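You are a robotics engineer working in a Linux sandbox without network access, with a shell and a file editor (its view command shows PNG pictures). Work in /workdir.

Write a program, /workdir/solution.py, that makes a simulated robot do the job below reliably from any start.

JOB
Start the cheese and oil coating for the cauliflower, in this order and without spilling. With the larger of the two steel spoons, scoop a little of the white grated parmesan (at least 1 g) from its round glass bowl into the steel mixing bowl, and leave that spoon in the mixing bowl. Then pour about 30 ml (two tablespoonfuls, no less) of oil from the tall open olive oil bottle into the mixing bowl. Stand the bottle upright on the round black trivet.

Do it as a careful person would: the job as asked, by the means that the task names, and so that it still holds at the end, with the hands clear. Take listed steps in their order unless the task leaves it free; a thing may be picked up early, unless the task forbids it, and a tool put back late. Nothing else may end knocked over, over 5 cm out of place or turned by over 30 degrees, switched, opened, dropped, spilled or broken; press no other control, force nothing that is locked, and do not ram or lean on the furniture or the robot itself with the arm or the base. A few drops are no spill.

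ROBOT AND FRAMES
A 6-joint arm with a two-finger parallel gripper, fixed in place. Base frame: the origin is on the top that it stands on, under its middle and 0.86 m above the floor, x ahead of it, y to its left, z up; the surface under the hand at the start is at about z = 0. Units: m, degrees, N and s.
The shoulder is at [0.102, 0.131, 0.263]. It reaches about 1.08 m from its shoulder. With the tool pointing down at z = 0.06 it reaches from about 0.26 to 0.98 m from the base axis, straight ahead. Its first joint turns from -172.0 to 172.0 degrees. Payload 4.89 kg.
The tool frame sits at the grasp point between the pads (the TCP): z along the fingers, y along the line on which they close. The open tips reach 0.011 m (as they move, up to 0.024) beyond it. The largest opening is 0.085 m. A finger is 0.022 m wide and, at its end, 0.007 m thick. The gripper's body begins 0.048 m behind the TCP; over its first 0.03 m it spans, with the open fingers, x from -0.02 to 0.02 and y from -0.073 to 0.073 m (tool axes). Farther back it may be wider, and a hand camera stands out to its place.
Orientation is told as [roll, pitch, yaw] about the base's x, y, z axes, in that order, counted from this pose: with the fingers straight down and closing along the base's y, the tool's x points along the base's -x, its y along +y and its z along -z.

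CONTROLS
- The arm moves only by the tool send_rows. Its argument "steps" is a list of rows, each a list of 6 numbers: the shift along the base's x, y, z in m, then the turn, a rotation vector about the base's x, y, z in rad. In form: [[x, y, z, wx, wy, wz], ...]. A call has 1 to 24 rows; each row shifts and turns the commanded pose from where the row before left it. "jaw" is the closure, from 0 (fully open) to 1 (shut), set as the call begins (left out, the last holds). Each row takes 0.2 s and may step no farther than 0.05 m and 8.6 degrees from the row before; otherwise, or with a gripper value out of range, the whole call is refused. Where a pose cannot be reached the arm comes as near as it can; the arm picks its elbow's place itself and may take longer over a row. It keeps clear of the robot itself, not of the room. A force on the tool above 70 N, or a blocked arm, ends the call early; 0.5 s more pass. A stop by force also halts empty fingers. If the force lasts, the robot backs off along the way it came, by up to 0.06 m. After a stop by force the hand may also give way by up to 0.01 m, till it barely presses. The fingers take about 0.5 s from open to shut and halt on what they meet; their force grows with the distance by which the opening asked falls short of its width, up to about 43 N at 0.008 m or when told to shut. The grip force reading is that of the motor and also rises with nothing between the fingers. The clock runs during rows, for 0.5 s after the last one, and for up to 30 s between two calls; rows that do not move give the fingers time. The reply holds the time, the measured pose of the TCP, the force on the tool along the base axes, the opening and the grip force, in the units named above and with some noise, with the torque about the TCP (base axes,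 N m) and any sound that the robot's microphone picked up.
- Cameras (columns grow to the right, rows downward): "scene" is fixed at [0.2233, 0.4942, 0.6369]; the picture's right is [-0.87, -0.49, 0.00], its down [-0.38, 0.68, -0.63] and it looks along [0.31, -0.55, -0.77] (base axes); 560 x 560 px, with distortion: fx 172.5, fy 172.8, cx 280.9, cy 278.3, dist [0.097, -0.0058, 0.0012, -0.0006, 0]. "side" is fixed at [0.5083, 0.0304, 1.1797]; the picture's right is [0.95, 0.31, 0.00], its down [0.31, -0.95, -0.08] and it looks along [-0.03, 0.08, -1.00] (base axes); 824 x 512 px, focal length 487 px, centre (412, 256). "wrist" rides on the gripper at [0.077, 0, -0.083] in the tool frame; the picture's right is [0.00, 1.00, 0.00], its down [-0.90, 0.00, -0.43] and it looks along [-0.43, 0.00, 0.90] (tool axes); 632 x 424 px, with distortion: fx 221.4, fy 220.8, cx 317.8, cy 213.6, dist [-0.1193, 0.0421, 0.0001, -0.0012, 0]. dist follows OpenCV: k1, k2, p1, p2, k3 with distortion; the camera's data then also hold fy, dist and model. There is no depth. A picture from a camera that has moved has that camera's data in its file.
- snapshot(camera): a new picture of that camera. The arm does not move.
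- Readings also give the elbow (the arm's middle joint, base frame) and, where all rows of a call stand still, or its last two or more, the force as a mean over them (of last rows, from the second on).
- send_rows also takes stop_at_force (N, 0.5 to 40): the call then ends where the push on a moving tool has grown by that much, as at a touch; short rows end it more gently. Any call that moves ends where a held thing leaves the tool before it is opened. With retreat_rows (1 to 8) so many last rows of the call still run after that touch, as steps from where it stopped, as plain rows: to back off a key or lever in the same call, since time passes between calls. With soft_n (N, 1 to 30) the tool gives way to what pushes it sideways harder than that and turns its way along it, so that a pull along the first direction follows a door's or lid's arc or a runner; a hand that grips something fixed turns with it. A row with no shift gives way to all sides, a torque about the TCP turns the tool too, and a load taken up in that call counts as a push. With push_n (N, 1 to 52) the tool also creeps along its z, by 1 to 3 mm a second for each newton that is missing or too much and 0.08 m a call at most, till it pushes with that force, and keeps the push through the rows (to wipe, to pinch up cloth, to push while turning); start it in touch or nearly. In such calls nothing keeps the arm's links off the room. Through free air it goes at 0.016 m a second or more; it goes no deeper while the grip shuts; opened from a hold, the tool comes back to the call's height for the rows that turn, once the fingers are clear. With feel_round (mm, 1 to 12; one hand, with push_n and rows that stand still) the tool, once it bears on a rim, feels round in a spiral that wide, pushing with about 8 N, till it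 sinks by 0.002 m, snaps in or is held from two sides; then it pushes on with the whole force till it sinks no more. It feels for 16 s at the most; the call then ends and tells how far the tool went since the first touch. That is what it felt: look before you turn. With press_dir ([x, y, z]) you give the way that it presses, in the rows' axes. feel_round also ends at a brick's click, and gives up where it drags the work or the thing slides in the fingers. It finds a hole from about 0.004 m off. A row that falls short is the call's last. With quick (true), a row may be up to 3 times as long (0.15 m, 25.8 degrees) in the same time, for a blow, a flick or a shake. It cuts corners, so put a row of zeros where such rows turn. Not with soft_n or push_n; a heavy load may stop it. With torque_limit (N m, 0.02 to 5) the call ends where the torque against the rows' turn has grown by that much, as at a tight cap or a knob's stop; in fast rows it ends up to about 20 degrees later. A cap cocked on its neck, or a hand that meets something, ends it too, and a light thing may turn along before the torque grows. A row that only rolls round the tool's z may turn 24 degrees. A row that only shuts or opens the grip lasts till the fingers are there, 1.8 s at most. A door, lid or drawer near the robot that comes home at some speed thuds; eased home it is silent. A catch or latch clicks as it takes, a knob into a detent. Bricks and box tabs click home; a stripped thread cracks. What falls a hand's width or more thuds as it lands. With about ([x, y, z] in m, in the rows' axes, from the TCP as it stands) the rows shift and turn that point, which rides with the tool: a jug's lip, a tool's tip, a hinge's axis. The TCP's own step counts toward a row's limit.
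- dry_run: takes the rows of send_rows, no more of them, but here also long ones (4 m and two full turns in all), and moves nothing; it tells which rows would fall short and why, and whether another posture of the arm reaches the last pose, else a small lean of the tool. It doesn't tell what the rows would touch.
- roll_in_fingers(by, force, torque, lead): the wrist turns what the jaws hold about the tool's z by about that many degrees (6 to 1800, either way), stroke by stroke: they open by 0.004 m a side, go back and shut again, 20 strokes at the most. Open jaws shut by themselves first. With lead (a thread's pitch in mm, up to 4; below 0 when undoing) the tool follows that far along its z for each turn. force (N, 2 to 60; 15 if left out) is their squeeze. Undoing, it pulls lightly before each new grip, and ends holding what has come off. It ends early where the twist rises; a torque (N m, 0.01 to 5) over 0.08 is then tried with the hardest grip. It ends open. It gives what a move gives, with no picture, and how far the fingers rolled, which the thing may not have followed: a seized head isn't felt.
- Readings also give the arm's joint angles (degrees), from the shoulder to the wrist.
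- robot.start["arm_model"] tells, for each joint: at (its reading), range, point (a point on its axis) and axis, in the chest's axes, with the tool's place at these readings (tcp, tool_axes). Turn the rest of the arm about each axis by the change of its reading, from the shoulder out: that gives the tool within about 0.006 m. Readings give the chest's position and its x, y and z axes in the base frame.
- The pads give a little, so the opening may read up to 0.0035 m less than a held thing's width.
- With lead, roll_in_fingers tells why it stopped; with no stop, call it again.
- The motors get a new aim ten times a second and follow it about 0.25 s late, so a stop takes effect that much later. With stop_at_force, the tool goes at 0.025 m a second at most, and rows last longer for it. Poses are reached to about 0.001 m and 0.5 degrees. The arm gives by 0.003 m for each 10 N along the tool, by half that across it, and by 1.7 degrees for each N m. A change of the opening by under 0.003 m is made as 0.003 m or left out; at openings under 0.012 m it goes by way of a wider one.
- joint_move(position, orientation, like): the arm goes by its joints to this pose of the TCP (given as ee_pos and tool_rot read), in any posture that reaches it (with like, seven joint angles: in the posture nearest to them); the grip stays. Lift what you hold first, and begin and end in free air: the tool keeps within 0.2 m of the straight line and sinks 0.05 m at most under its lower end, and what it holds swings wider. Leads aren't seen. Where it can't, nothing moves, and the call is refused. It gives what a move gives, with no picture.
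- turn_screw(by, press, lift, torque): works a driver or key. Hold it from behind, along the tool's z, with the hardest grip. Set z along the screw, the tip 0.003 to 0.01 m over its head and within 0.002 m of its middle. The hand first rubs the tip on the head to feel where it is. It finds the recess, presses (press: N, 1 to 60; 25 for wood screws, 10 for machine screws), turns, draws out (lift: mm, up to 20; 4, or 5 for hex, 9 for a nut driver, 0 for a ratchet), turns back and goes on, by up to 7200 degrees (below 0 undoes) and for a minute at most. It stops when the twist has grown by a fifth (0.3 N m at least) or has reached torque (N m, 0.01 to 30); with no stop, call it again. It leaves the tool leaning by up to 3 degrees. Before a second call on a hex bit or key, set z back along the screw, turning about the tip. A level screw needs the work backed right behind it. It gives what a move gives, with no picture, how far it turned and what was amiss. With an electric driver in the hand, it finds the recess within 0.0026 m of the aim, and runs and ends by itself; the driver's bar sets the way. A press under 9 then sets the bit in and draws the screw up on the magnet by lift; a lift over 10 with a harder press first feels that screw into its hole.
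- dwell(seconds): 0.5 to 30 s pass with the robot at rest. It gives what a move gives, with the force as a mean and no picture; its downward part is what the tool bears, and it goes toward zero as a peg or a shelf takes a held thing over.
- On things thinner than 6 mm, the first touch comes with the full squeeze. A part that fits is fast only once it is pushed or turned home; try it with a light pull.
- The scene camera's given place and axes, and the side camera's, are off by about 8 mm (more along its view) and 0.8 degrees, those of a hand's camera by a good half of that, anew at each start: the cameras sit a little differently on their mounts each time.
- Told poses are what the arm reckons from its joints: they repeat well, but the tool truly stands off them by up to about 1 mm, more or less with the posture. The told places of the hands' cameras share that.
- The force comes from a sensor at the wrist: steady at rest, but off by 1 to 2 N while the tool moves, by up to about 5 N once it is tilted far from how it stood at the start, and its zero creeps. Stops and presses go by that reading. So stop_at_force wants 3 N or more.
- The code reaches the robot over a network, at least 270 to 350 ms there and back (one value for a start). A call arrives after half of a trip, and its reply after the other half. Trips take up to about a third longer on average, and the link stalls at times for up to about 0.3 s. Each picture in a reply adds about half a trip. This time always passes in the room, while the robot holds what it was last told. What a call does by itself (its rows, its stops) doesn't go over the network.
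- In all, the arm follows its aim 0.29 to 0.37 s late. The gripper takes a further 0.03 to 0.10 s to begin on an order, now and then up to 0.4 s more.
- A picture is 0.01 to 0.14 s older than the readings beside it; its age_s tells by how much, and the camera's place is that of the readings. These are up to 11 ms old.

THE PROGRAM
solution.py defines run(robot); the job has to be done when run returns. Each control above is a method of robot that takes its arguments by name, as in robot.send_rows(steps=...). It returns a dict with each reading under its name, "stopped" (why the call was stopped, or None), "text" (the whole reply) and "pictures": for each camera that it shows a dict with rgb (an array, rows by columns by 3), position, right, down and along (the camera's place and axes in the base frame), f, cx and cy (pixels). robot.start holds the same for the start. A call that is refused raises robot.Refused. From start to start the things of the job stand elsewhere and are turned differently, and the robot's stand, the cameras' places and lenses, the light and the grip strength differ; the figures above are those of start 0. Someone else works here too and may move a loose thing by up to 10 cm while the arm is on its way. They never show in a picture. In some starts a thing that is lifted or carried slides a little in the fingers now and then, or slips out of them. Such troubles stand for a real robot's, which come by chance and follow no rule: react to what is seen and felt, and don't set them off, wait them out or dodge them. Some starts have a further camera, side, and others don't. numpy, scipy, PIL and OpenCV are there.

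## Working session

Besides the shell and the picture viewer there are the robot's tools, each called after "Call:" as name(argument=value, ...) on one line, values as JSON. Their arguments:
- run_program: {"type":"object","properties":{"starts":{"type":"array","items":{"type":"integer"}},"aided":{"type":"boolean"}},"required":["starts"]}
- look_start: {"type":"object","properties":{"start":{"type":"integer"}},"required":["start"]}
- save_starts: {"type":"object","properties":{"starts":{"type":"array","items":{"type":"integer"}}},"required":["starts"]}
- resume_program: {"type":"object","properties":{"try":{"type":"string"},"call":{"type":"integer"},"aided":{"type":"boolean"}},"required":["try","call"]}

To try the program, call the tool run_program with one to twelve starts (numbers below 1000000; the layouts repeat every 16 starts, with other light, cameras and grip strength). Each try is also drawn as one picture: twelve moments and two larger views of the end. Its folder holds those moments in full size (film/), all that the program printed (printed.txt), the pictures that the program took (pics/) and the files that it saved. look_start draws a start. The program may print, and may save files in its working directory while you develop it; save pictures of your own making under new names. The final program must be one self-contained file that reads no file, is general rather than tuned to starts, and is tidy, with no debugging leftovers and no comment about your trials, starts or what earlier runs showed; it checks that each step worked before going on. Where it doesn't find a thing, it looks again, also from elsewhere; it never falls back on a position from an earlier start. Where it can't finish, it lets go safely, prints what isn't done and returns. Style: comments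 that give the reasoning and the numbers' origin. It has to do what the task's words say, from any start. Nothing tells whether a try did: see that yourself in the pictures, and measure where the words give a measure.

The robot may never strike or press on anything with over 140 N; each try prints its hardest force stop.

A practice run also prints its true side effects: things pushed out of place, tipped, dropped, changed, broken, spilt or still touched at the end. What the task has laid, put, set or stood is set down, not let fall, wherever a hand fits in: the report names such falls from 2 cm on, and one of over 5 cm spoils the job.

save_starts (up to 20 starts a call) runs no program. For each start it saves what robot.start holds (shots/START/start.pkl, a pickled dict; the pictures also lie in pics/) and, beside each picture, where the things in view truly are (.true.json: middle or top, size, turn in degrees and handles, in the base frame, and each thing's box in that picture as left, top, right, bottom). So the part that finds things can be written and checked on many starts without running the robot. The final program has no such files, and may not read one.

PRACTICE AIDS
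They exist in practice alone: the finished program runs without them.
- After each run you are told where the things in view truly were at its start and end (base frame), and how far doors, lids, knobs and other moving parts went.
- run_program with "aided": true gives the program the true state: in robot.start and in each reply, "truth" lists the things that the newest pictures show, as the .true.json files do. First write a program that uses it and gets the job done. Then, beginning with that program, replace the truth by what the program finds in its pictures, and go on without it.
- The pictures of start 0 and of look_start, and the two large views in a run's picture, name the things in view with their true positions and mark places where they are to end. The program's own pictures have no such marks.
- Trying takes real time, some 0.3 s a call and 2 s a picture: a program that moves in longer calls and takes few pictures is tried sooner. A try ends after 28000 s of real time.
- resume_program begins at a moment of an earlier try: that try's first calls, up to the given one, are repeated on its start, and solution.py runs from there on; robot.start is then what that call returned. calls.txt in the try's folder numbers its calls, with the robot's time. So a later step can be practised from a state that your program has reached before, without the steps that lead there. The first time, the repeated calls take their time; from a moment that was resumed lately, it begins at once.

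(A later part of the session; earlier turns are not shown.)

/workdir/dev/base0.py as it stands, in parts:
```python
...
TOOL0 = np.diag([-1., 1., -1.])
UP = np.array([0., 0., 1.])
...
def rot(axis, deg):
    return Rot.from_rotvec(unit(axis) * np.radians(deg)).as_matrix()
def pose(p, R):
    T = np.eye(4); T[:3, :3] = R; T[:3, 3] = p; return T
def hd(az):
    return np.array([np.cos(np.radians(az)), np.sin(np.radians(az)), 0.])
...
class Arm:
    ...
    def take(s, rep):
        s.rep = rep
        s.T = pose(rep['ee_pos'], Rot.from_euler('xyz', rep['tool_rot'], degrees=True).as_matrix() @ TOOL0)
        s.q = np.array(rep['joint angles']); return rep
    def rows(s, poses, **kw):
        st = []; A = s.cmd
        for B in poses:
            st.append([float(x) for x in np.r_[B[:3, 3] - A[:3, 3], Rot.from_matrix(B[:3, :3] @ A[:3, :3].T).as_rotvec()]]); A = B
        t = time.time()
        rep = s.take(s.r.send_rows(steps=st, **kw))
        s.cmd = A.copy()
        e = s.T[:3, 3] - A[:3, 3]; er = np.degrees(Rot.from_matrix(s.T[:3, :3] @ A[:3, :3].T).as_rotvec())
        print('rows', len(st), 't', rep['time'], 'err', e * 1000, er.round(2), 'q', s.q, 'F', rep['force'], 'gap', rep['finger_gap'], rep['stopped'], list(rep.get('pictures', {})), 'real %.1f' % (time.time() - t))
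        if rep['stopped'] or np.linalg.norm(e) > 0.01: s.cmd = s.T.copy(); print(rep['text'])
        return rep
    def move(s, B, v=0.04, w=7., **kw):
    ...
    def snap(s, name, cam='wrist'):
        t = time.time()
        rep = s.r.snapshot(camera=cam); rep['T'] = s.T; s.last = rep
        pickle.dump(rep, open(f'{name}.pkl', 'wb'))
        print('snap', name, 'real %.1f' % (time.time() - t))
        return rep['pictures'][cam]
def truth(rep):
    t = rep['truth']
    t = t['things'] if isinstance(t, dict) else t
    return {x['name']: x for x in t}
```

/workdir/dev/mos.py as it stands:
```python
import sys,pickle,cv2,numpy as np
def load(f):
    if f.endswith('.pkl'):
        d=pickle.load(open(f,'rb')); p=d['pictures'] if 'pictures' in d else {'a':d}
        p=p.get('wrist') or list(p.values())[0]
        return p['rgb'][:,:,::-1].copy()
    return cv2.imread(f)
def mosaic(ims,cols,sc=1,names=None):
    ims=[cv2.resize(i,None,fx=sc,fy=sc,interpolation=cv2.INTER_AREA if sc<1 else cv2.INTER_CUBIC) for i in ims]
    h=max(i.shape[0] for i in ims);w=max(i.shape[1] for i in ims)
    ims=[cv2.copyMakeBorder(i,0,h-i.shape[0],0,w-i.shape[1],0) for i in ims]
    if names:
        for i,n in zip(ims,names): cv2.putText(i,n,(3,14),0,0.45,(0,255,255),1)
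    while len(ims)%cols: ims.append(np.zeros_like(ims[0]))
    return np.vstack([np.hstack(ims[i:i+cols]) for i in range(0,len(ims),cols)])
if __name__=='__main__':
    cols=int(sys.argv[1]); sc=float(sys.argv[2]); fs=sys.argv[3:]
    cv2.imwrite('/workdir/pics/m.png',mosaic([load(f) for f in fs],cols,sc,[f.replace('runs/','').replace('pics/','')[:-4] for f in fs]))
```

View /workdir/pics/m.png

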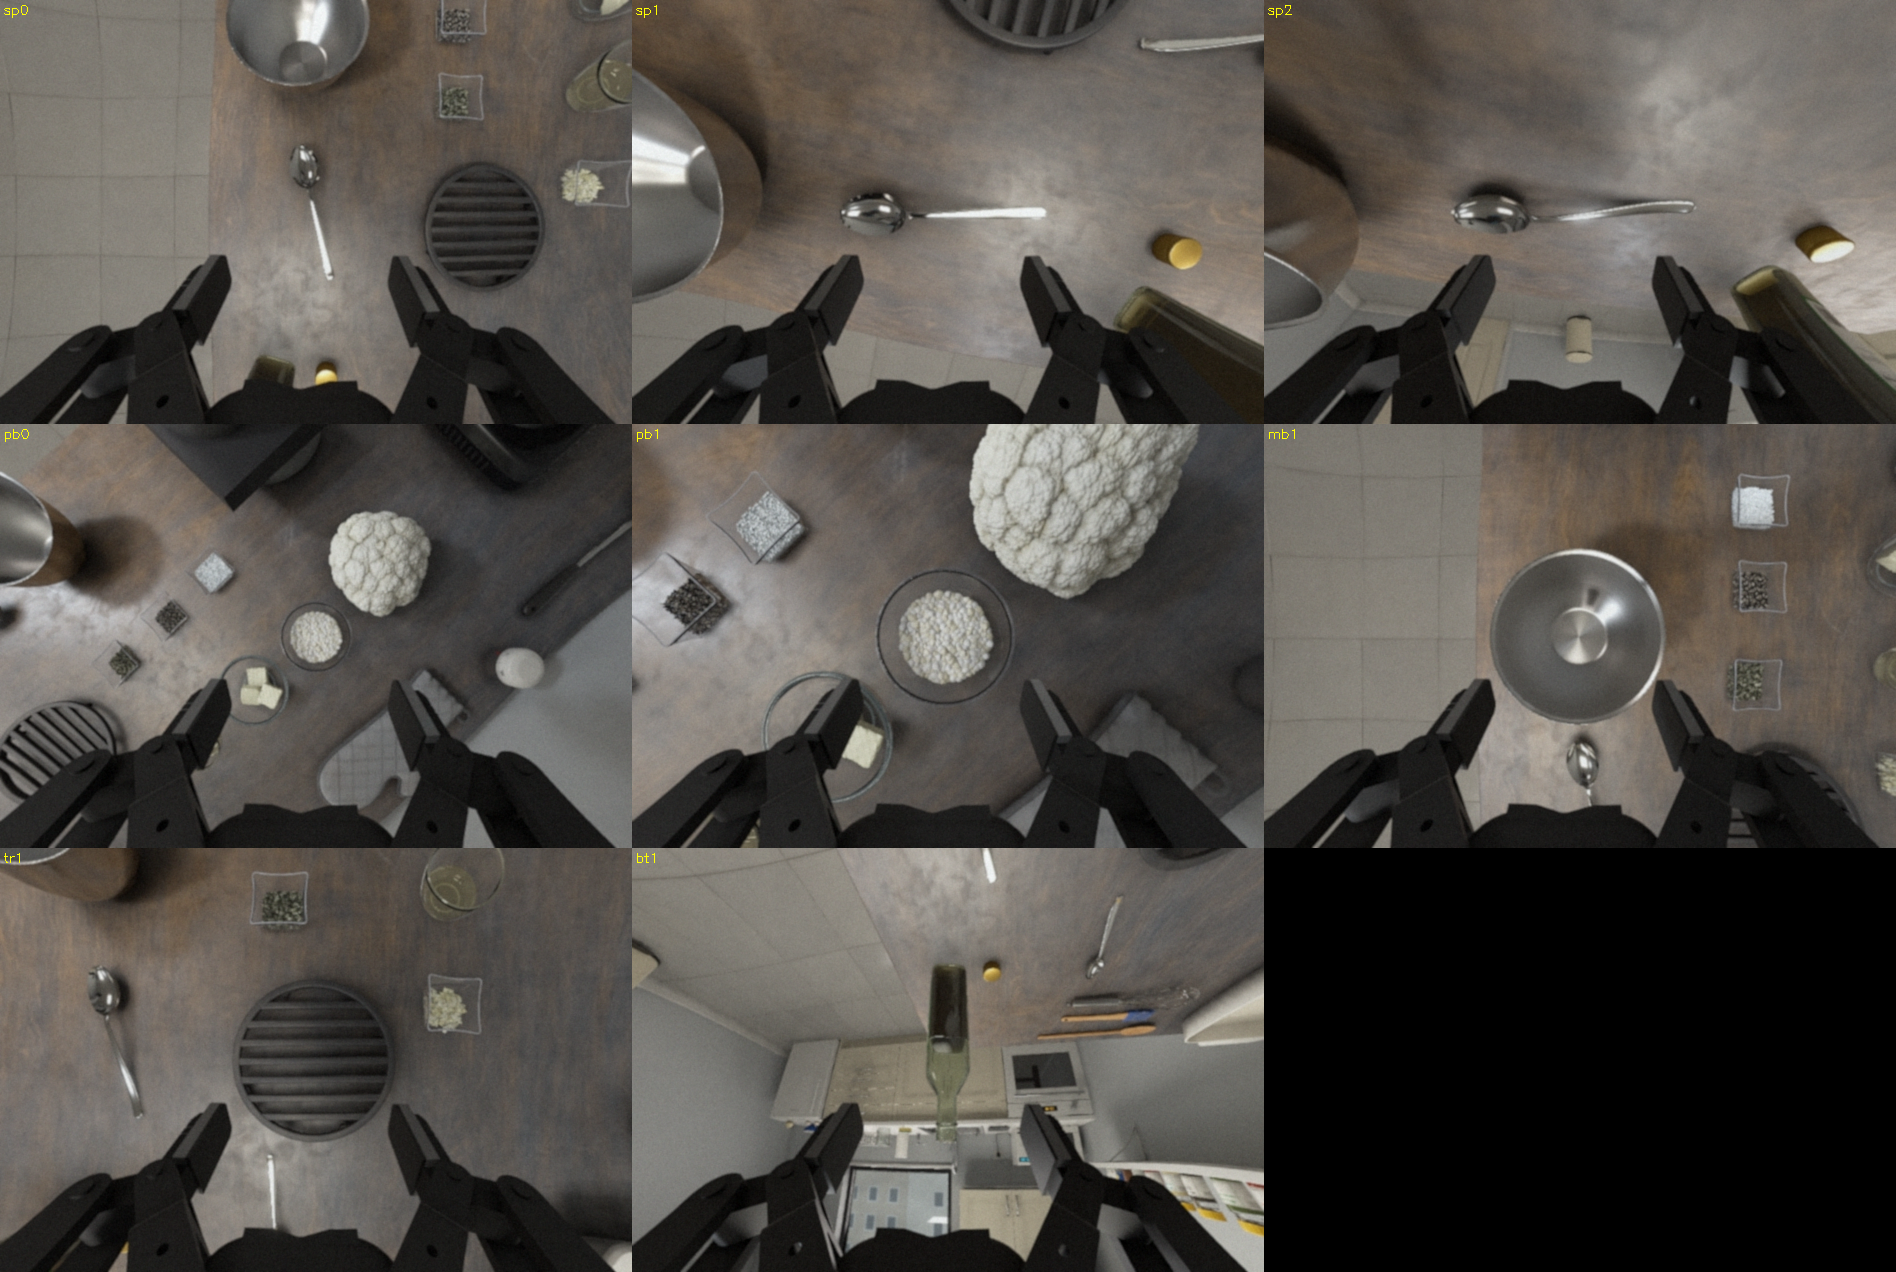

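```bash
cd /workdir; cat >> dev/base0.py <<'E'
SH = np.array([0.06, 0., 0.263]); A2, A3, D4, D5, D6 = 0.425, 0.392, 0.134, 0.1, 0.242
LIM = np.array([[-170, 170], [-95, 112], [2, 164], [-66, 273], [-170, 170], [-175, 175]])
def ik(T, flip):
    z = T[:3, 2]; W = T[:3, 3] - D6 * z - SH
    r = np.hypot(W[0], W[1])
    if r < D4 + 0.01: return None
    q1 = np.degrees(np.arctan2(W[1], W[0]) - np.arcsin(D4 / r))
    e, n = hd(q1), hd(q1 + 90)
    q6 = flip * np.arccos(np.clip(z @ n, -1, 1))
    w = (z - np.cos(q6) * n) / np.sin(q6)
    ph = np.arctan2(-w[2], w @ e); u = np.sin(ph) * e + np.cos(ph) * UP
    P = W - D4 * n - D5 * u
    c = (P @ P - A2 ** 2 - A3 ** 2) / (2 * A2 * A3)
    if abs(c) > 1: return None
    q4 = np.arccos(c)
    q2 = np.arctan2(P @ e, P[2]) - np.arctan2(A3 * np.sin(q4), A2 + A3 * np.cos(q4))
    q5 = (np.degrees(q2 + q4 - ph) + 90 + 76) % 360 - 76
    q7 = np.arctan2(T[:3, 0] @ np.cross(z, -u), T[:3, 0] @ -u)
    return np.array([q1, np.degrees(q2), np.degrees(q4), q5, np.degrees(q6), np.degrees(q7)])
def side(az, pitch=0., roll=0.):
    """fingers along heading az, pitch deg below level, camera on top"""
    z = hd(az); y = np.cross(z, UP); R = np.c_[UP, y, z]
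    return rot(y, -pitch) @ R @ rot([0, 0, 1], roll)
def jmove(a, T, flip):
    q = ik(T, flip); print('ik', q)
    rep = a.r.joint_move(position=[float(x) for x in T[:3, 3]], orientation=[float(x) for x in Rot.from_matrix(T[:3, :3] @ TOOL0.T).as_euler('xyz', degrees=True)], like=[float(x) for x in np.insert(q, 2, 0)])
    a.take(rep); a.cmd = T.copy(); print('jmove', rep['time'], a.q, a.T[:3, 3] - T[:3, 3], rep['stopped'])
def dw(a, s=0.5, n=1, tag=''):
    for i in range(n):
        r = a.take(a.r.dwell(seconds=s)); print('  dwell', tag, r['time'], r['mean force'], r['torque'], r['tool_rot'], r['finger_gap'], r.get('sound', ''))
    return r
E
cat > dev/e2.py <<'E'
def run(robot):
    a = Arm(robot); tr = truth(robot.start)
    b = np.array(tr['olive oil bottle']['centre']) * [1, 1, 0]; az = -15.
    mb = np.array(tr['small mixing bowl']['centre']) * [1, 1, 0]
    print(ik(a.T, 1), a.q)
    jmove(a, pose(b - 0.2 * hd(az) + 0.35 * UP, side(az)), -1)
    a.snap('b0')
    a.move(pose(b - 0.2 * hd(az) + 0.125 * UP, side(az))); a.snap('b1')
    a.move(pose(b - 0.08 * hd(az) + 0.125 * UP, side(az))); a.snap('b2')
    a.move(pose(b + 0.125 * UP, side(az)), v=0.02); a.snap('b3')
    dw(a, 0.5, 2, 'open')
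    a.rows([a.cmd] * 3, jaw=1.0); a.snap('b4')
    dw(a, 0.5, 1, 'shut')
    a.move(pose(b + 0.2 * UP, side(az)), v=0.015)
    dw(a, 0.5, 3, 'lifted'); a.snap('b5')
    a.move(pose(b + 0.25 * UP, side(az)), v=0.015)
    a.move(pose(b + 0.2 * UP, side(az)), v=0.015)
    dw(a, 0.5, 3, 'lifted again')
    paz = -40.
    sg = 1  # roll sign
    L = 0.288 - 0.125
    def P(t, z=0.16):
        R = side(paz, 0, sg * t)
        return pose(mb + z * UP - L * R[:, 0], R)
    up = pose(P(80)[:3, 3] * [1, 1, 0] + 0.23 * UP, side(paz))
    print([ik(x, -1) for x in (up, P(60), P(90))])
    a.move(up, v=0.025)
    dw(a, 0.5, 2, 'up'); a.snap('b6')
    a.move(P(50, 0.24), v=0.02, w=4); dw(a, 0.5, 1, 't50'); a.snap('p50')
    a.move(P(70, 0.18), v=0.02, w=3); dw(a, 0.5, 2, 't70'); a.snap('p70'); a.snap('s70', 'scene'); a.snap('t70', 'side')
E
cat dev/base0.py dev/e2.py > solution.py
```

```text
(no output)
```

Call:
run_program(starts=[0], aided=true)

```text
start 0: the program ran to its end; ended at 53 s after 36 calls; force stops 0; side effects: oil bottle tipped; oil bottle is still touched; picture: runs/004_start0/film.png
truly, at the start (base frame, m): spoon middle [0.63, -0.067, 0.009], turned -167.0 degrees; parmesan bowl middle [0.193, 0.34, 0.022], turned 0.0 degrees; small mixing bowl middle [0.411, -0.087, 0.039], turned -88.0 degrees; olive oil bottle middle [0.868, -0.128, 0.144], turned -15.0 degrees; trivet middle [0.65, 0.171, 0.009], turned -89.0 degrees; seasoning dish middle [0.468, 0.132, 0.012], turned -1.0 degrees; pepper dish middle [0.348, 0.138, 0.012], turned 0.0 degrees
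truly, at the end (base frame, m): spoon middle [0.63, -0.067, 0.009], turned -167.0 degrees; parmesan bowl middle [0.193, 0.34, 0.022], turned 0.0 degrees; small mixing bowl middle [0.411, -0.087, 0.039], turned -88.0 degrees; olive oil bottle middle [0.533, 0.059, 0.11], turned -40.0 degrees; trivet middle [0.665, 0.189, 0.009], turned -88.0 degrees; seasoning dish middle [0.468, 0.132, 0.012], turned -1.0 degrees; salt dish middle [0.24, 0.14, 0.012], turned -1.0 degrees; glass oil cup middle [0.451, 0.328, 0.022], turned 0.0 degrees; garlic dish middle [0.587, 0.326, 0.012], turned -3.0 degrees; butter pat middle [0.335, 0.332, 0.016]; butter pat middle [0.307, 0.319, 0.011]; butter bowl middle [0.319, 0.33, 0.021], turned 0.0 degrees; teaspoon middle [0.83, 0.125, 0.007], turned 4.0 degrees; lid middle [0.86, -0.05, 0.01], turned 0.0 degrees; butter pat middle [0.311, 0.354, 0.022]
2, 90.0, -79.8] 0.0851 
rows 3 t 17.2 err [-0.3  0.2 -0.5] [-0. -0.  0.] q [-19.9  49.9   0.   93.   53.  -85.    0. ] F [1.6, 2.6, 5.0] gap 0.0612 None [] real 3.2
snap b4 real 2.8
  dwell shut 19.0 [1.55, 2.4, 5.06] [-0.06, 0.59, -0.42] [166.9, 90.0, -28.0] 0.0612 
rows 6 t 21.9 err [0.  0.3 0.4] [-0. -0.  0.] q [-19.9  42.2   0.   93.   45.2 -85.    0. ] F [2.0, 3.1, -1.8] gap 0.0612 None [] real 8.2
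  dwell lifted 23.2 [1.97, 2.91, -1.97] [-0.02, 0.67, -0.45] [177.2, 90.0, -17.8] 0.0612 
  dwell lifted 24.5 [1.98, 2.92, -1.99] [-0.03, 0.63, -0.45] [177.5, 90.0, -17.5] 0.0612 
  dwell lifted 25.8 [1.99, 2.92, -1.98] [-0.02, 0.63, -0.46] [175.9, 90.0, -19.1] 0.0612 
snap b5 real 2.0
rows 4 t 28.1 err [-0.2 -0.3  0. ] [-0.  -0.   0.1] q [-19.9  37.7   0.   91.9  39.6 -85.    0. ] F [2.1, 2.8, -2.3] gap 0.0612 None [] real 3.4
rows 4 t 29.9 err [0.2 0.  0. ] [-0.  -0.   0.1] q [-19.9  42.2   0.   92.9  45.2 -85.    0. ] F [2.2, 2.5, -1.7] gap 0.0612 None [] real 3.4
  dwell lifted again 31.2 [2.08, 2.63, -1.41] [-0.01, 0.72, -0.38] [174.8, 90.0, -20.1] 0.0612 
  dwell lifted again 32.5 [2.05, 2.63, -1.4] [-0.01, 0.71, -0.37] [176.8, 90.0, -18.1] 0.0612 
  dwell lifted again 33.9 [2.05, 2.63, -1.39] [-0.01, 0.71, -0.41] [177.3, 90.0, -17.6] 0.0612 
[array([  11.5167,   15.2616,  135.7869,   61.0486, -141.5167,   -0.    ]), array([   9.0842,   43.6926,  138.1419,   91.8345, -139.0842,   60.    ]), array([  11.8072,   28.0944,  136.5046,   74.599 , -141.8072,   90.    ])]
rows 16 t 38.0 err [ 0.0174 -0.9683  0.7   ] [-0.13  0.15  0.2 ] q [  11.3   15.     0.   135.9   60.9 -141.1   -0.1] F [1.8, 1.4, -1.9] gap 0.0612 None [] real 8.6
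  dwell up 39.3 [1.7, 1.23, -2.22] [0.22, 0.5, -0.23] [66.8, 89.8, -153.1] 0.0612 
  dwell up 40.7 [1.7, 1.25, -2.23] [0.2, 0.49, -0.2] [66.7, 89.8, -153.1] 0.0612 
snap b6 real 2.1
rows 13 t 44.8 err [-1.1618 -2.0523  2.1744] [ 0.71 -0.4  -0.23] q [   6.6   30.9    0.   142.5   83.2 -136.8   51. ] F [-2.5, -2.7, 10.6] gap 0.0612 None [] real 9.0
  dwell t50 46.1 [-2.75, -2.92, 10.35] [0.48, 0.46, -0.18] [-89.8, 39.1, 49.8] 0.0612 
snap p50 real 2.3
rows 7 t 49.0 err [-0.0557 -0.4349 -0.3507] [-0.11  0.34  0.03] q [  10.5   34.5    0.   137.6   81.9 -140.6   70. ] F [1.1, 1.1, -2.0] gap 0.0612 None [] real 6.5
  dwell t70 50.3 [1.19, 1.2, -1.89] [-0.18, 0.87, -0.18] [-89.8, 20.3, 50.1] 0.0612 
  dwell t70 51.6 [1.18, 1.2, -1.9] [-0.18, 0.88, -0.14] [-89.8, 20.3, 50.1] 0.0612 
snap p70 real 2.1
snap s70 real 2.3
snap t70 real 2.4
```

```bash
cd /workdir/runs/004_start0; head -16 printed.txt | cut -c1-200; python3 ../../dev/mos.py 3 1 b0.pkl b1.pkl b2.pkl b3.pkl b5.pkl b6.pkl p50.pkl p70.pkl
```

```text
[-17.7191  -7.7233 103.9981  96.2748  90.     -17.7191] [-17.7  -7.7   0.  104.   96.3  90.  -17.7]
ik [-22.6189   5.9135 121.0548  36.9683 -82.3811   0.    ]
jmove 4.4 [-22.7   6.    0.  121.1  37.1 -82.2   0. ] [ 0.0005 -0.0003  0.    ] None
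snap b0 real 1.8
rows 6 t 7.1 err [ 0.0852  0.0362 -0.3   ] [-0.07 -0.07  0.  ] q [-22.6  36.9   0.  128.1  75.1 -82.3   0. ] F [2.0, 2.7, 5.3] gap 0.0851 None [] real 2.5
snap b1 real 2.2
rows 4 t 9.4 err [-0.0259  0.1945 -0.6   ] [-0.07 -0.07 -0.  ] q [-20.7  43.9   0.  107.8  61.8 -84.3   0. ] F [1.5, 2.6, 5.0] gap 0.0851 None [] real 1.6
snap b2 real 1.6
rows 5 t 12.1 err [ 0.1  0.3 -0.6] [-0.  0.  0.] q [-19.9  49.9   0.   92.9  52.9 -85.1  -0.1] F [1.7, 2.5, 5.1] gap 0.0851 None [] real 2.4
snap b3 real 2.1
  dwell open 13.9 [1.64, 2.48, 4.95] [-0.04, 0.64, -0.37] [114.0, 90.0, -81.0] 0.0851 
  dwell open 15.2 [1.64, 2.52, 4.92] [-0.04, 0.61, -0.38] [115.2, 90.0, -79.8] 0.0851 
rows 3 t 17.2 err [-0.3  0.2 -0.5] [-0. -0.  0.] q [-19.9  49.9   0.   93.   53.  -85.    0. ] F [1.6, 2.6, 5.0] gap 0.0612 None [] real 3.2
snap b4 real 2.8
```

View /workdir/pics/m.png

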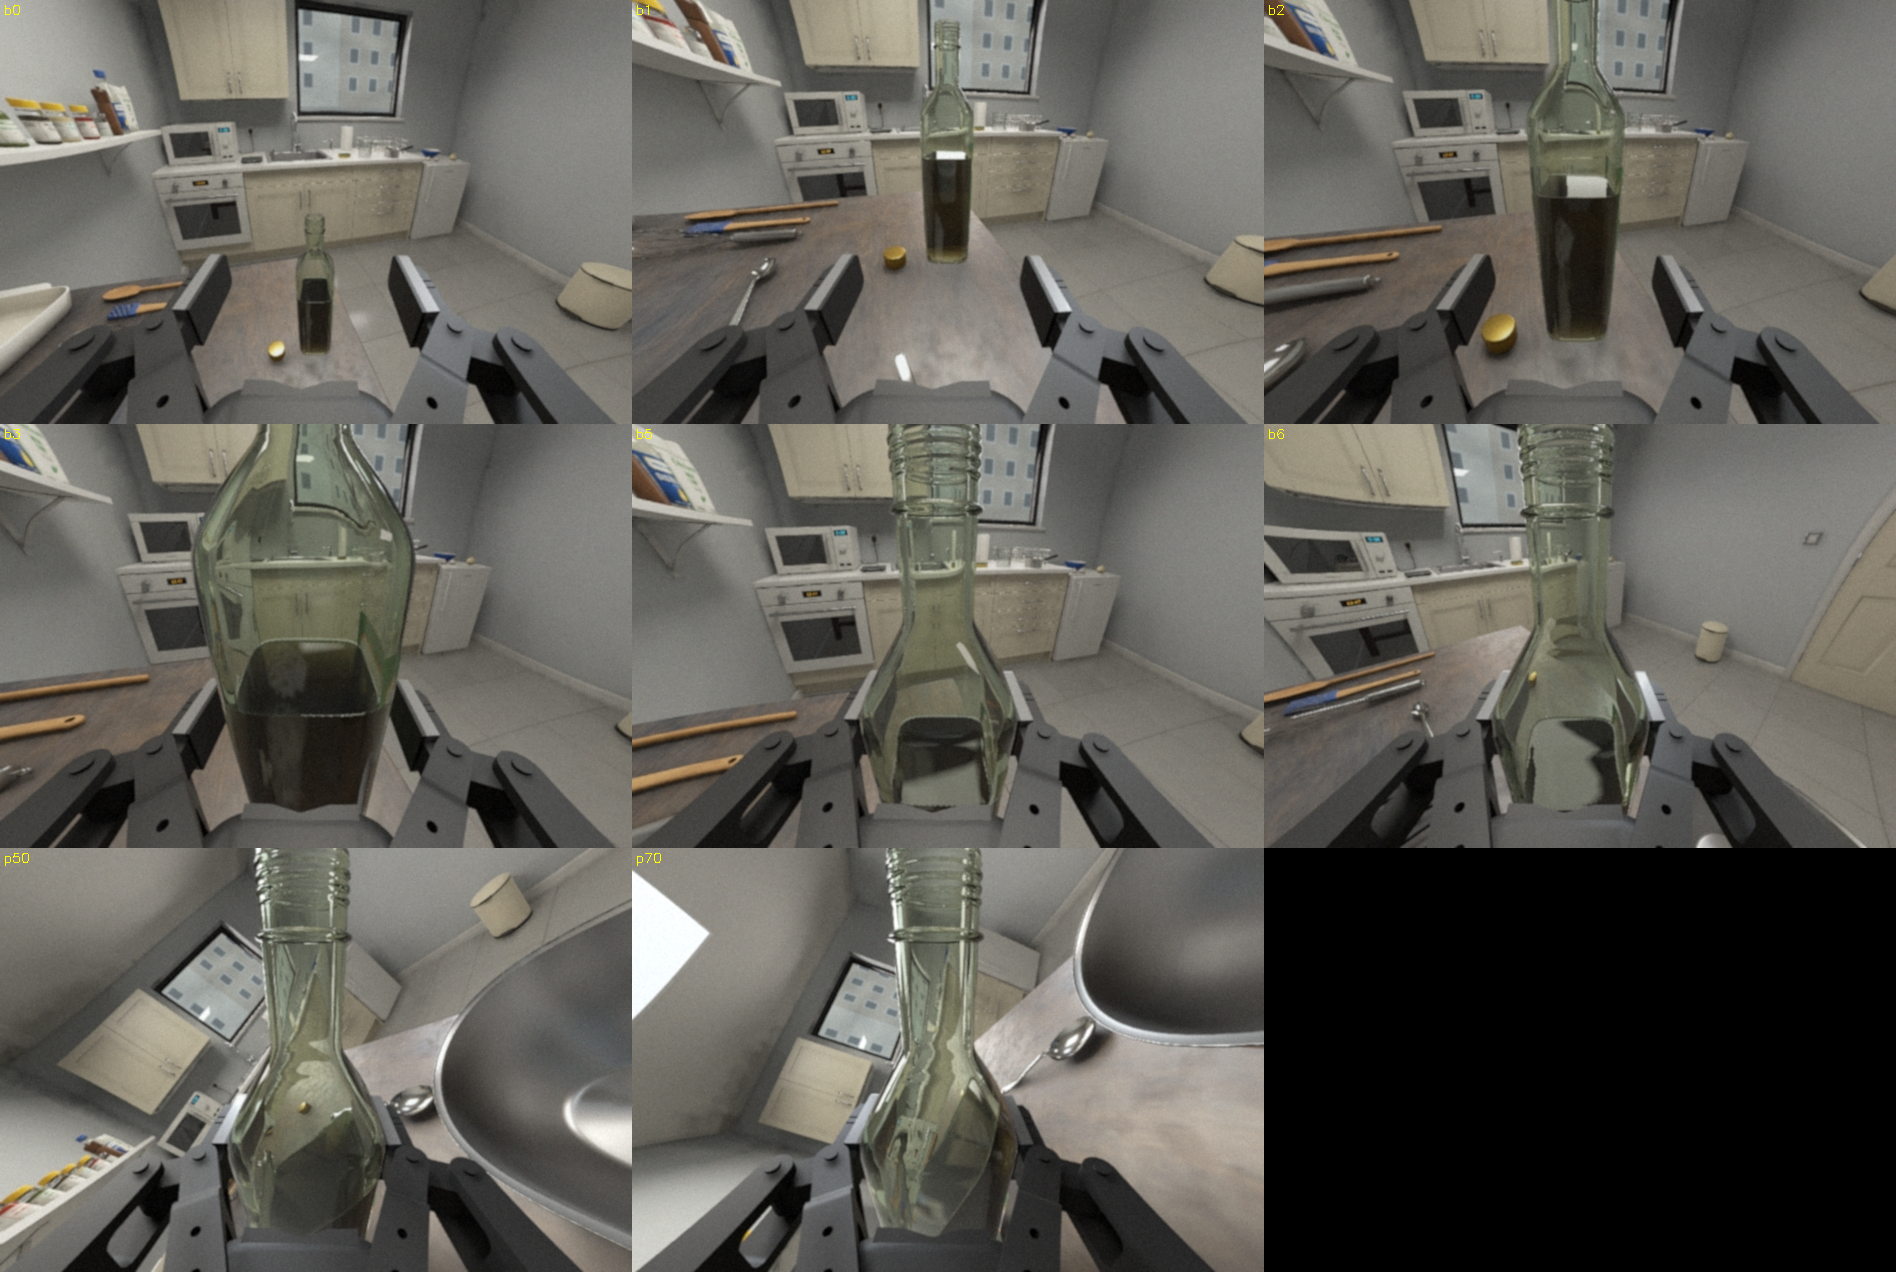

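View /workdir/runs/004_start0/film.png

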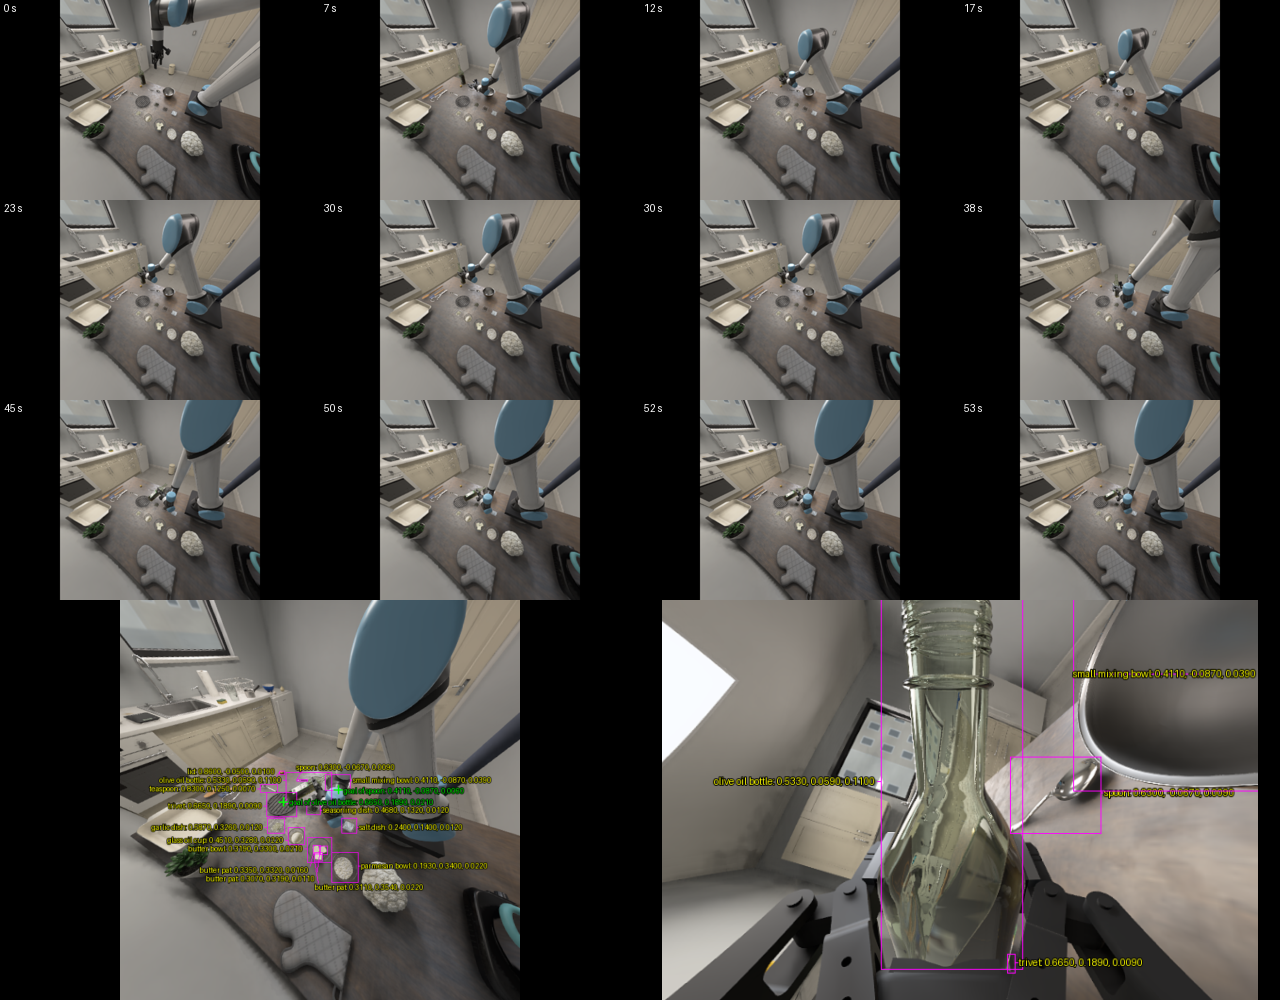

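```bash
cd /workdir; sed -i "s/'gap', rep\['finger_gap'\], rep\['stopped'\], list(rep.get('pictures', {})), /'gap', rep['finger_gap'], rep['gripper_force'], rep['stopped'], /; s/'real %.1f' % (time.time() - t))$/'')/" dev/base0.py; sed -i "s/        print('snap', name, '')//" dev/base0.py; cat >> dev/base0.py <<'E'
import warnings; warnings.filterwarnings('ignore')
E
cat > dev/e3.py <<'E'
def run(robot):
    a = Arm(robot); tr = truth(robot.start)
    b = np.array(tr['olive oil bottle']['centre']) * [1, 1, 0]
    rad = np.degrees(np.arctan2(b[1], b[0] - 0.06)); az = rad + (tr['olive oil bottle']['yaw'] - rad + 45) % 90 - 45
    print('face', (tr['olive oil bottle']['yaw'] - az) % 360)
    jmove(a, pose(b - 0.2 * hd(az) + 0.35 * UP, side(az)), -1)
    a.move(pose(b - 0.12 * hd(az) + 0.115 * UP, side(az))); a.snap('b1')
    a.move(pose(b + 0.115 * UP, side(az)), v=0.02)
    a.rows([a.cmd] * 3, jaw=1.0); a.snap('b2')
    for i, z in enumerate((0.13, 0.16, 0.2)):
        a.move(pose(b + z * UP, side(az)), v=0.005)
        dw(a, 0.5, 1, 'lifted'); a.snap('c%d' % i); print(truth(a.last)['olive oil bottle'])
E
cat dev/base0.py dev/e3.py > solution.py
```

```text
(no output)
```

Call:
run_program(starts=[0,4,5,6], aided=true)

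```text
start 0: the program ran to its end; ended at 24 s after 15 calls; force stops 0; side effects: oil bottle is still touched; picture: runs/005_start0/film.png
truly, at the start (base frame, m): spoon middle [0.63, -0.067, 0.009], turned -167.0 degrees; parmesan bowl middle [0.193, 0.34, 0.022], turned 0.0 degrees; small mixing bowl middle [0.411, -0.087, 0.039], turned -88.0 degrees; olive oil bottle middle [0.868, -0.128, 0.144], turned -15.0 degrees; trivet middle [0.65, 0.171, 0.009], turned -89.0 degrees; seasoning dish middle [0.468, 0.132, 0.012], turned -1.0 degrees; pepper dish middle [0.348, 0.138, 0.012], turned 0.0 degrees
truly, at the end (base frame, m): spoon middle [0.63, -0.067, 0.009], turned -167.0 degrees; parmesan bowl middle [0.193, 0.34, 0.022], turned 0.0 degrees; small mixing bowl middle [0.411, -0.087, 0.039], turned -88.0 degrees; olive oil bottle middle [0.868, -0.128, 0.228], turned -15.0 degrees; trivet middle [0.65, 0.171, 0.009], turned -89.0 degrees; lid middle [0.86, -0.05, 0.01], turned 0.0 degrees; teaspoon middle [0.83, 0.125, 0.007], turned 4.0 degrees; whisk middle [0.965, 0.23, 0.023], turned 92.0 degrees; pastry brush middle [1.035, 0.22, 0.006], turned 88.0 degrees
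face 0.0
ik [-22.6189   5.9135 121.0548  36.9683 -82.3811   0.    ]
jmove 4.4 [-22.6   6.    0.  121.1  37.2 -82.4  -0.2] [ 0.0001 -0.0004 -0.0001] None
rows 7 t 6.8 err [-0.7889 -0.3583 -0.2   ] [-0.26 -0.15 -0.1 ] q [-21.3  42.6   0.  114.8  67.6 -83.8  -0.2] F [1.6, 1.7, 4.7] gap 0.0851 0.1 None 
rows 7 t 9.7 err [-0.3  0.6 -0.2] [-0.2  -0.03 -0.1 ] q [-19.8  51.    0.   92.8  53.9 -85.3  -0.2] F [1.8, 2.6, 4.4] gap 0.0851 0.0 None 
rows 3 t 11.7 err [-0.2  0.  -0.2] [-0.2  -0.01 -0.1 ] q [-19.9  51.    0.   92.8  53.8 -85.3  -0.2] F [1.9, 1.9, 4.9] gap 0.0612 42.7 None 
rows 3 t 13.8 err [-0.2  0.  -0.3] [-0.19  0.06 -0.1 ] q [-19.8  49.3   0.   93.   52.3 -85.3  -0.2] F [1.7, 2.2, -2.5] gap 0.0612 43.1 None 
  dwell lifted 15.1 [1.7, 2.4, -2.3] [-0.04, 0.53, -0.36] [98.1, 89.8, -97.1] 0.0612 
{'name': 'olive oil bottle', 'centre': [0.869, -0.128, 0.159], 'size': [0.062, 0.062, 0.288], 'yaw': -15.0, 'tilt': 0, 'foot_top_z': [0.015, 0.303]}
rows 6 t 17.7 err [-0.5 -0.1 -0.5] [-0.2   0.01 -0.2 ] q [-19.8  46.2   0.   93.3  49.5 -85.3  -0.2] F [2.5, 2.5, -2.1] gap 0.0612 42.1 None 
  dwell lifted 19.0 [2.23, 2.45, -2.27] [-0.04, 0.55, -0.37] [98.8, 89.8, -96.3] 0.0612 
{'name': 'olive oil bottle', 'centre': [0.868, -0.128, 0.188], 'size': [0.062, 0.062, 0.288], 'yaw': -15.0, 'tilt': 0, 'foot_top_z': [0.044, 0.332]}
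rows 9 t 22.3 err [-0.2  0.  -1.1] [-0.2   0.03 -0.1 ] q [-19.8  42.3   0.   93.   45.3 -85.3  -0.2] F [2.1, 2.4, -2.4] gap 0.0612 42.7 None 
  dwell lifted 23.6 [1.95, 2.6, -2.15] [-0.03, 0.62, -0.37] [97.9, 89.8, -97.2] 0.0612 
{'name': 'olive oil bottle', 'centre': [0.868, -0.128, 0.228], 'size': [0.062, 0.062, 0.288], 'yaw': -15.0, 'tilt': 0, 'foot_top_z': [0.084, 0.372]}

start 4: the program ran to its end; ended at 25 s after 15 calls; force stops 0; side effects: oil bottle is still touched; picture: runs/005_start4/film.png
truly, at the start (base frame, m): spoon middle [0.585, -0.069, 0.009], turned 131.0 degrees; parmesan bowl middle [0.193, 0.34, 0.022], turned 0.0 degrees; small mixing bowl middle [0.368, -0.121, 0.039], turned 150.0 degrees; olive oil bottle middle [0.847, 0.051, 0.144], turned -124.0 degrees; trivet middle [0.66, 0.19, 0.009], turned 0.0 degrees; seasoning dish middle [0.468, 0.132, 0.012], turned -1.0 degrees; glass oil cup middle [0.451, 0.328, 0.022], turned 0.0 degrees; pepper dish middle [0.348, 0.138, 0.012], turned 0.0 degrees; garlic dish middle [0.587, 0.326, 0.012], turned -3.0 degrees; butter pat middle [0.335, 0.332, 0.016]; butter bowl middle [0.319, 0.33, 0.021], turned 0.0 degrees; butter pat middle [0.307, 0.319, 0.011]; butter pat middle [0.311, 0.354, 0.022]; salt dish middle [0.24, 0.14, 0.012], turned -1.0 degrees
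truly, at the end (base frame, m): spoon middle [0.585, -0.069, 0.009], turned 131.0 degrees; parmesan bowl middle [0.193, 0.34, 0.022], turned 0.0 degrees; small mixing bowl middle [0.368, -0.121, 0.039], turned 150.0 degrees; olive oil bottle middle [0.847, 0.051, 0.228], turned -124.0 degrees; trivet middle [0.66, 0.19, 0.009], turned 0.0 degrees; teaspoon middle [0.83, 0.125, 0.007], turned 4.0 degrees; lid middle [0.86, -0.05, 0.01], turned 0.0 degrees; whisk middle [0.965, 0.23, 0.023], turned 92.0 degrees; pastry brush middle [1.035, 0.22, 0.006], turned 88.0 degrees; wooden spoon middle [1.105, 0.22, 0.008], turned 91.0 degrees; garlic dish middle [0.587, 0.326, 0.012], turned -3.0 degrees; seasoning dish middle [0.468, 0.132, 0.012], turned -1.0 degrees
face 270.0
ik [  20.2695   22.6686   98.8913   31.5599 -144.2695   -0.    ]
jmove 5.6 [  20.3   22.7    0.    98.8   31.2 -144.3    0. ] [-0.0004 -0.0001 -0.0005] None
rows 7 t 8.0 err [ 0.3845  0.2969 -0.2   ] [-0.12  0.16 -0.1 ] q [  13.4   48.7    0.    98.2   56.8 -137.5   -0.1] F [-1.9, -0.8, -3.4] gap 0.0852 0.0 None 
rows 6 t 10.7 err [ 0.3 -0.7 -0.3] [-0.1   0.28  0.  ] q [   5.    54.2    0.    85.    48.9 -129.1   -0.1] F [-2.1, -0.1, -3.5] gap 0.0852 0.1 None 
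rows 3 t 12.5 err [ 0.4 -0.2 -0.3] [-0.16 -0.12  0.  ] q [   5.    54.3    0.    85.1   49.7 -129.    -0.3] F [-2.4, -0.8, -2.6] gap 0.0612 21.4 None 
rows 3 t 14.6 err [ 0.  -0.2 -0.5] [-0.19 -0.06  0.  ] q [   5.    52.7    0.    85.4   48.3 -129.    -0.2] F [-2.0, -0.3, -10.5] gap 0.0612 21.5 None 
  dwell lifted 15.9 [-2.07, -0.28, -10.92] [-0.16, -0.67, 0.32] [149.0, 89.8, -65.0] 0.0612 
{'name': 'olive oil bottle', 'centre': [0.847, 0.051, 0.159], 'size': [0.062, 0.062, 0.288], 'yaw': -124.0, 'tilt': 0, 'foot_top_z': [0.015, 0.303]}
rows 6 t 18.6 err [-0.4 -0.2 -0.5] [-0.18 -0.08  0.  ] q [   5.    49.7    0.    85.6   45.6 -129.    -0.2] F [-1.9, -0.8, -10.3] gap 0.0612 21.8 None 
  dwell lifted 20.0 [-1.94, -0.84, -10.44] [-0.12, -0.6, 0.34] [149.2, 89.8, -64.8] 0.0612 
{'name': 'olive oil bottle', 'centre': [0.847, 0.051, 0.189], 'size': [0.062, 0.062, 0.288], 'yaw': -124.0, 'tilt': 0, 'foot_top_z': [0.045, 0.333]}
rows 9 t 23.3 err [ 0.1 -0.2 -1.1] [-0.18 -0.08 -0.1 ] q [   5.    46.1    0.    85.4   41.7 -129.    -0.2] F [-1.8, -0.5, -10.7] gap 0.0612 22.0 None 
  dwell lifted 24.6 [-1.76, -0.55, -10.6] [-0.14, -0.64, 0.32] [148.6, 89.8, -65.4] 0.0612 
{'name': 'olive oil bottle', 'centre': [0.847, 0.051, 0.228], 'size': [0.062, 0.062, 0.288], 'yaw': -124.0, 'tilt': 0, 'foot_top_z': [0.084, 0.372]}

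start 5: the program ran to its end; ended at 24 s after 15 calls; force stops 0; side effects: oil bottle is still touched; picture: runs/005_start5/film.png
truly, at the start (base frame, m): spoon middle [0.684, -0.072, 0.009], turned -80.0 degrees; parmesan bowl middle [0.193, 0.34, 0.022], turned 0.0 degrees; small mixing bowl middle [0.384, -0.039, 0.039], turned 8.0 degrees; olive oil bottle middle [0.853, 0.034, 0.144], turned 14.0 degrees; trivet middle [0.66, 0.19, 0.009], turned 0.0 degrees; seasoning dish middle [0.468, 0.132, 0.012], turned -1.0 degrees; lid middle [0.86, -0.05, 0.01], turned 0.0 degrees; teaspoon middle [0.83, 0.125, 0.007], turned 4.0 degrees; pepper dish middle [0.348, 0.138, 0.012], turned 0.0 degrees
truly, at the end (base frame, m): spoon middle [0.684, -0.072, 0.009], turned -80.0 degrees; parmesan bowl middle [0.193, 0.34, 0.022], turned 0.0 degrees; small mixing bowl middle [0.383, -0.039, 0.039], turned 9.0 degrees; olive oil bottle middle [0.853, 0.034, 0.228], turned 14.0 degrees; trivet middle [0.66, 0.19, 0.009], turned 0.0 degrees; lid middle [0.86, -0.05, 0.01], turned 0.0 degrees; teaspoon middle [0.83, 0.125, 0.007], turned 4.0 degrees; whisk middle [0.965, 0.23, 0.023], turned 92.0 degrees; pastry brush middle [1.035, 0.22, 0.006], turned 88.0 degrees; wooden spoon middle [1.105, 0.22, 0.008], turned 91.0 degrees; garlic dish middle [0.587, 0.326, 0.012], turned -3.0 degrees; seasoning dish middle [0.468, 0.132, 0.012], turned -1.0 degrees
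face 0.0
ik [-32.4771   4.5663 122.5691  37.1355 -43.5229   0.    ]
jmove 3.6 [-32.5   4.6   0.  122.8  37.8 -43.6   0.4] [-0.     -0.0001 -0.0003] None
rows 7 t 6.0 err [ 0.4355  0.1306 -0.6   ] [ 0.15 -0.37 -0.  ] q [-24.4  42.    0.  117.1  69.6 -51.6   0.4] F [-0.3, 1.1, -3.5] gap 0.0853 0.0 None 
rows 6 t 8.8 err [ 0.3 -0.2 -0.1] [ 0.13 -0.15 -0.  ] q [-16.4  49.5   0.   96.5  56.3 -59.7   0.3] F [-0.6, 0.9, -3.5] gap 0.0853 0.0 None 
rows 3 t 10.7 err [ 0.  -0.2  0. ] [ 0.16 -0.25 -0.1 ] q [-16.4  49.5   0.   96.6  56.5 -59.7   0.3] F [-0.3, 0.7, -3.4] gap 0.0612 35.5 None 
rows 3 t 12.8 err [ 0.  -0.3 -0.4] [ 0.18 -0.24  0.  ] q [-16.4  47.8   0.   96.9  55.  -59.7   0.3] F [0.6, 0.3, -10.6] gap 0.0612 35.7 None 
  dwell lifted 14.2 [0.62, 0.28, -10.42] [0.2, -0.51, -0.02] [-156.7, 89.7, 37.2] 0.0612 
{'name': 'olive oil bottle', 'centre': [0.853, 0.034, 0.158], 'size': [0.062, 0.062, 0.288], 'yaw': 14.0, 'tilt': 0, 'foot_top_z': [0.014, 0.302]}
rows 6 t 17.1 err [-0.7 -0.2 -0.4] [ 0.19 -0.24 -0.1 ] q [-16.4  44.5   0.   97.2  52.  -59.7   0.3] F [0.6, -0.6, -10.0] gap 0.0612 35.4 None 
  dwell lifted 18.7 [0.56, -0.41, -9.91] [0.19, -0.43, 0.08] [-156.2, 89.7, 37.8] 0.0612 
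{'name': 'olive oil bottle', 'centre': [0.853, 0.034, 0.189], 'size': [0.062, 0.062, 0.288], 'yaw': 14.0, 'tilt': 0, 'foot_top_z': [0.044, 0.333]}
rows 9 t 22.0 err [-0.5 -0.3 -0.7] [ 0.17 -0.25 -0.1 ] q [-16.4  40.4   0.   96.9  47.7 -59.6   0.3] F [-0.5, -0.1, -10.2] gap 0.0612 35.8 None 
  dwell lifted 23.4 [-0.5, 0.06, -10.29] [0.2, -0.5, -0.03] [-156.6, 89.7, 37.3] 0.0612 
{'name': 'olive oil bottle', 'centre': [0.853, 0.034, 0.228], 'size': [0.062, 0.062, 0.288], 'yaw': 14.0, 'tilt': 0, 'foot_top_z': [0.084, 0.372]}

start 6: the program ran to its end; ended at 24 s after 15 calls; force stops 0; side effects: oil bottle is still touched; picture: runs/005_start6/film.png
truly, at the start (base frame, m): spoon middle [0.597, -0.006, 0.009], turned -119.0 degrees; parmesan bowl middle [0.193, 0.34, 0.022], turned 0.0 degrees; small mixing bowl middle [0.383, -0.104, 0.039], turned -71.0 degrees; olive oil bottle middle [0.845, 0.032, 0.144], turned -105.0 degrees; trivet middle [0.66, 0.19, 0.009], turned 0.0 degrees; glass oil cup middle [0.451, 0.328, 0.022], turned 0.0 degrees; butter pat middle [0.335, 0.332, 0.016]; butter pat middle [0.311, 0.354, 0.022]; butter bowl middle [0.319, 0.33, 0.021], turned 0.0 degrees; butter pat middle [0.307, 0.319, 0.011]; garlic dish middle [0.587, 0.326, 0.012], turned -3.0 degrees; seasoning dish middle [0.468, 0.132, 0.012], turned -1.0 degrees; pepper dish middle [0.348, 0.138, 0.012], turned 0.0 degrees
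truly, at the end (base frame, m): spoon middle [0.597, -0.006, 0.009], turned -119.0 degrees; parmesan bowl middle [0.193, 0.34, 0.022], turned 0.0 degrees; small mixing bowl middle [0.383, -0.104, 0.039], turned -71.0 degrees; olive oil bottle middle [0.846, 0.031, 0.229], turned -105.0 degrees; trivet middle [0.66, 0.19, 0.009], turned 0.0 degrees; lid middle [0.86, -0.05, 0.01], turned 0.0 degrees; teaspoon middle [0.83, 0.125, 0.007], turned 4.0 degrees; whisk middle [0.965, 0.23, 0.023], turned 92.0 degrees; pastry brush middle [1.035, 0.22, 0.006], turned 88.0 degrees; wooden spoon middle [1.105, 0.22, 0.008], turned 91.0 degrees; seasoning dish middle [0.468, 0.132, 0.012], turned -1.0 degrees; garlic dish middle [0.587, 0.326, 0.012], turned -3.0 degrees
face 270.0
ik [   1.9704    6.6527  120.2059   36.8586 -106.9704   -0.    ]
jmove 4.9 [   1.8    6.5    0.   120.4   37.  -106.6    0. ] [-0.0004 -0.0001  0.0002] None
rows 7 t 7.2 err [ 0.1111 -0.1583 -0.3   ] [-0.03 -0.2  -0.  ] q [  -1.1   42.3    0.   115.8   68.3 -103.8    0. ] F [-0.5, -2.3, 1.3] gap 0.0852 0.0 None 
rows 7 t 10.1 err [-0.4 -0.2 -0.8] [-0.01 -0.1   0.1 ] q [  -4.2   49.5    0.    96.5   56.2 -100.8    0. ] F [-0.4, -2.4, 1.5] gap 0.0852 0.0 None 
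rows 3 t 11.9 err [-0.4  0.  -0.6] [-0.05 -0.09  0.1 ] q [  -4.1   49.5    0.    96.6   56.2 -100.8   -0.1] F [-0.8, -2.4, 1.7] gap 0.0612 29.8 None 
rows 3 t 14.0 err [-0.6 -0.4 -0.5] [-0.06 -0.08  0.1 ] q [  -4.2   47.8    0.    96.8   54.7 -100.8   -0.1] F [-0.3, -2.5, -6.0] gap 0.0612 30.5 None 
  dwell lifted 15.3 [-0.21, -2.64, -5.97] [-0.05, 0.16, 0.34] [158.8, 89.9, -36.2] 0.0612 
{'name': 'olive oil bottle', 'centre': [0.845, 0.031, 0.159], 'size': [0.062, 0.062, 0.288], 'yaw': -105.0, 'tilt': 0, 'foot_top_z': [0.015, 0.303]}
rows 6 t 17.9 err [ 0.  -0.1 -0.5] [-0.06 -0.08  0.1 ] q [  -4.2   44.6    0.    96.9   51.6 -100.8   -0.1] F [-0.5, -2.8, -6.2] gap 0.0612 29.5 None 
  dwell lifted 19.3 [-0.3, -2.67, -6.13] [-0.05, 0.11, 0.32] [158.2, 89.9, -36.7] 0.0612 
{'name': 'olive oil bottle', 'centre': [0.846, 0.032, 0.189], 'size': [0.062, 0.062, 0.288], 'yaw': -105.0, 'tilt': 0, 'foot_top_z': [0.045, 0.333]}
rows 9 t 22.5 err [-0.1 -0.6 -0.7] [-0.06 -0.08 -0.  ] q [  -4.2   40.5    0.    96.7   47.3 -100.7   -0.1] F [-0.2, -2.7, -6.0] gap 0.0612 29.9 None 
  dwell lifted 23.9 [-0.42, -2.69, -5.85] [-0.03, 0.15, 0.34] [159.2, 89.9, -35.8] 0.0612 
{'name': 'olive oil bottle', 'centre': [0.846, 0.031, 0.229], 'size': [0.062, 0.062, 0.288], 'yaw': -105.0, 'tilt': 0, 'foot_top_z': [0.085, 0.373]}
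```

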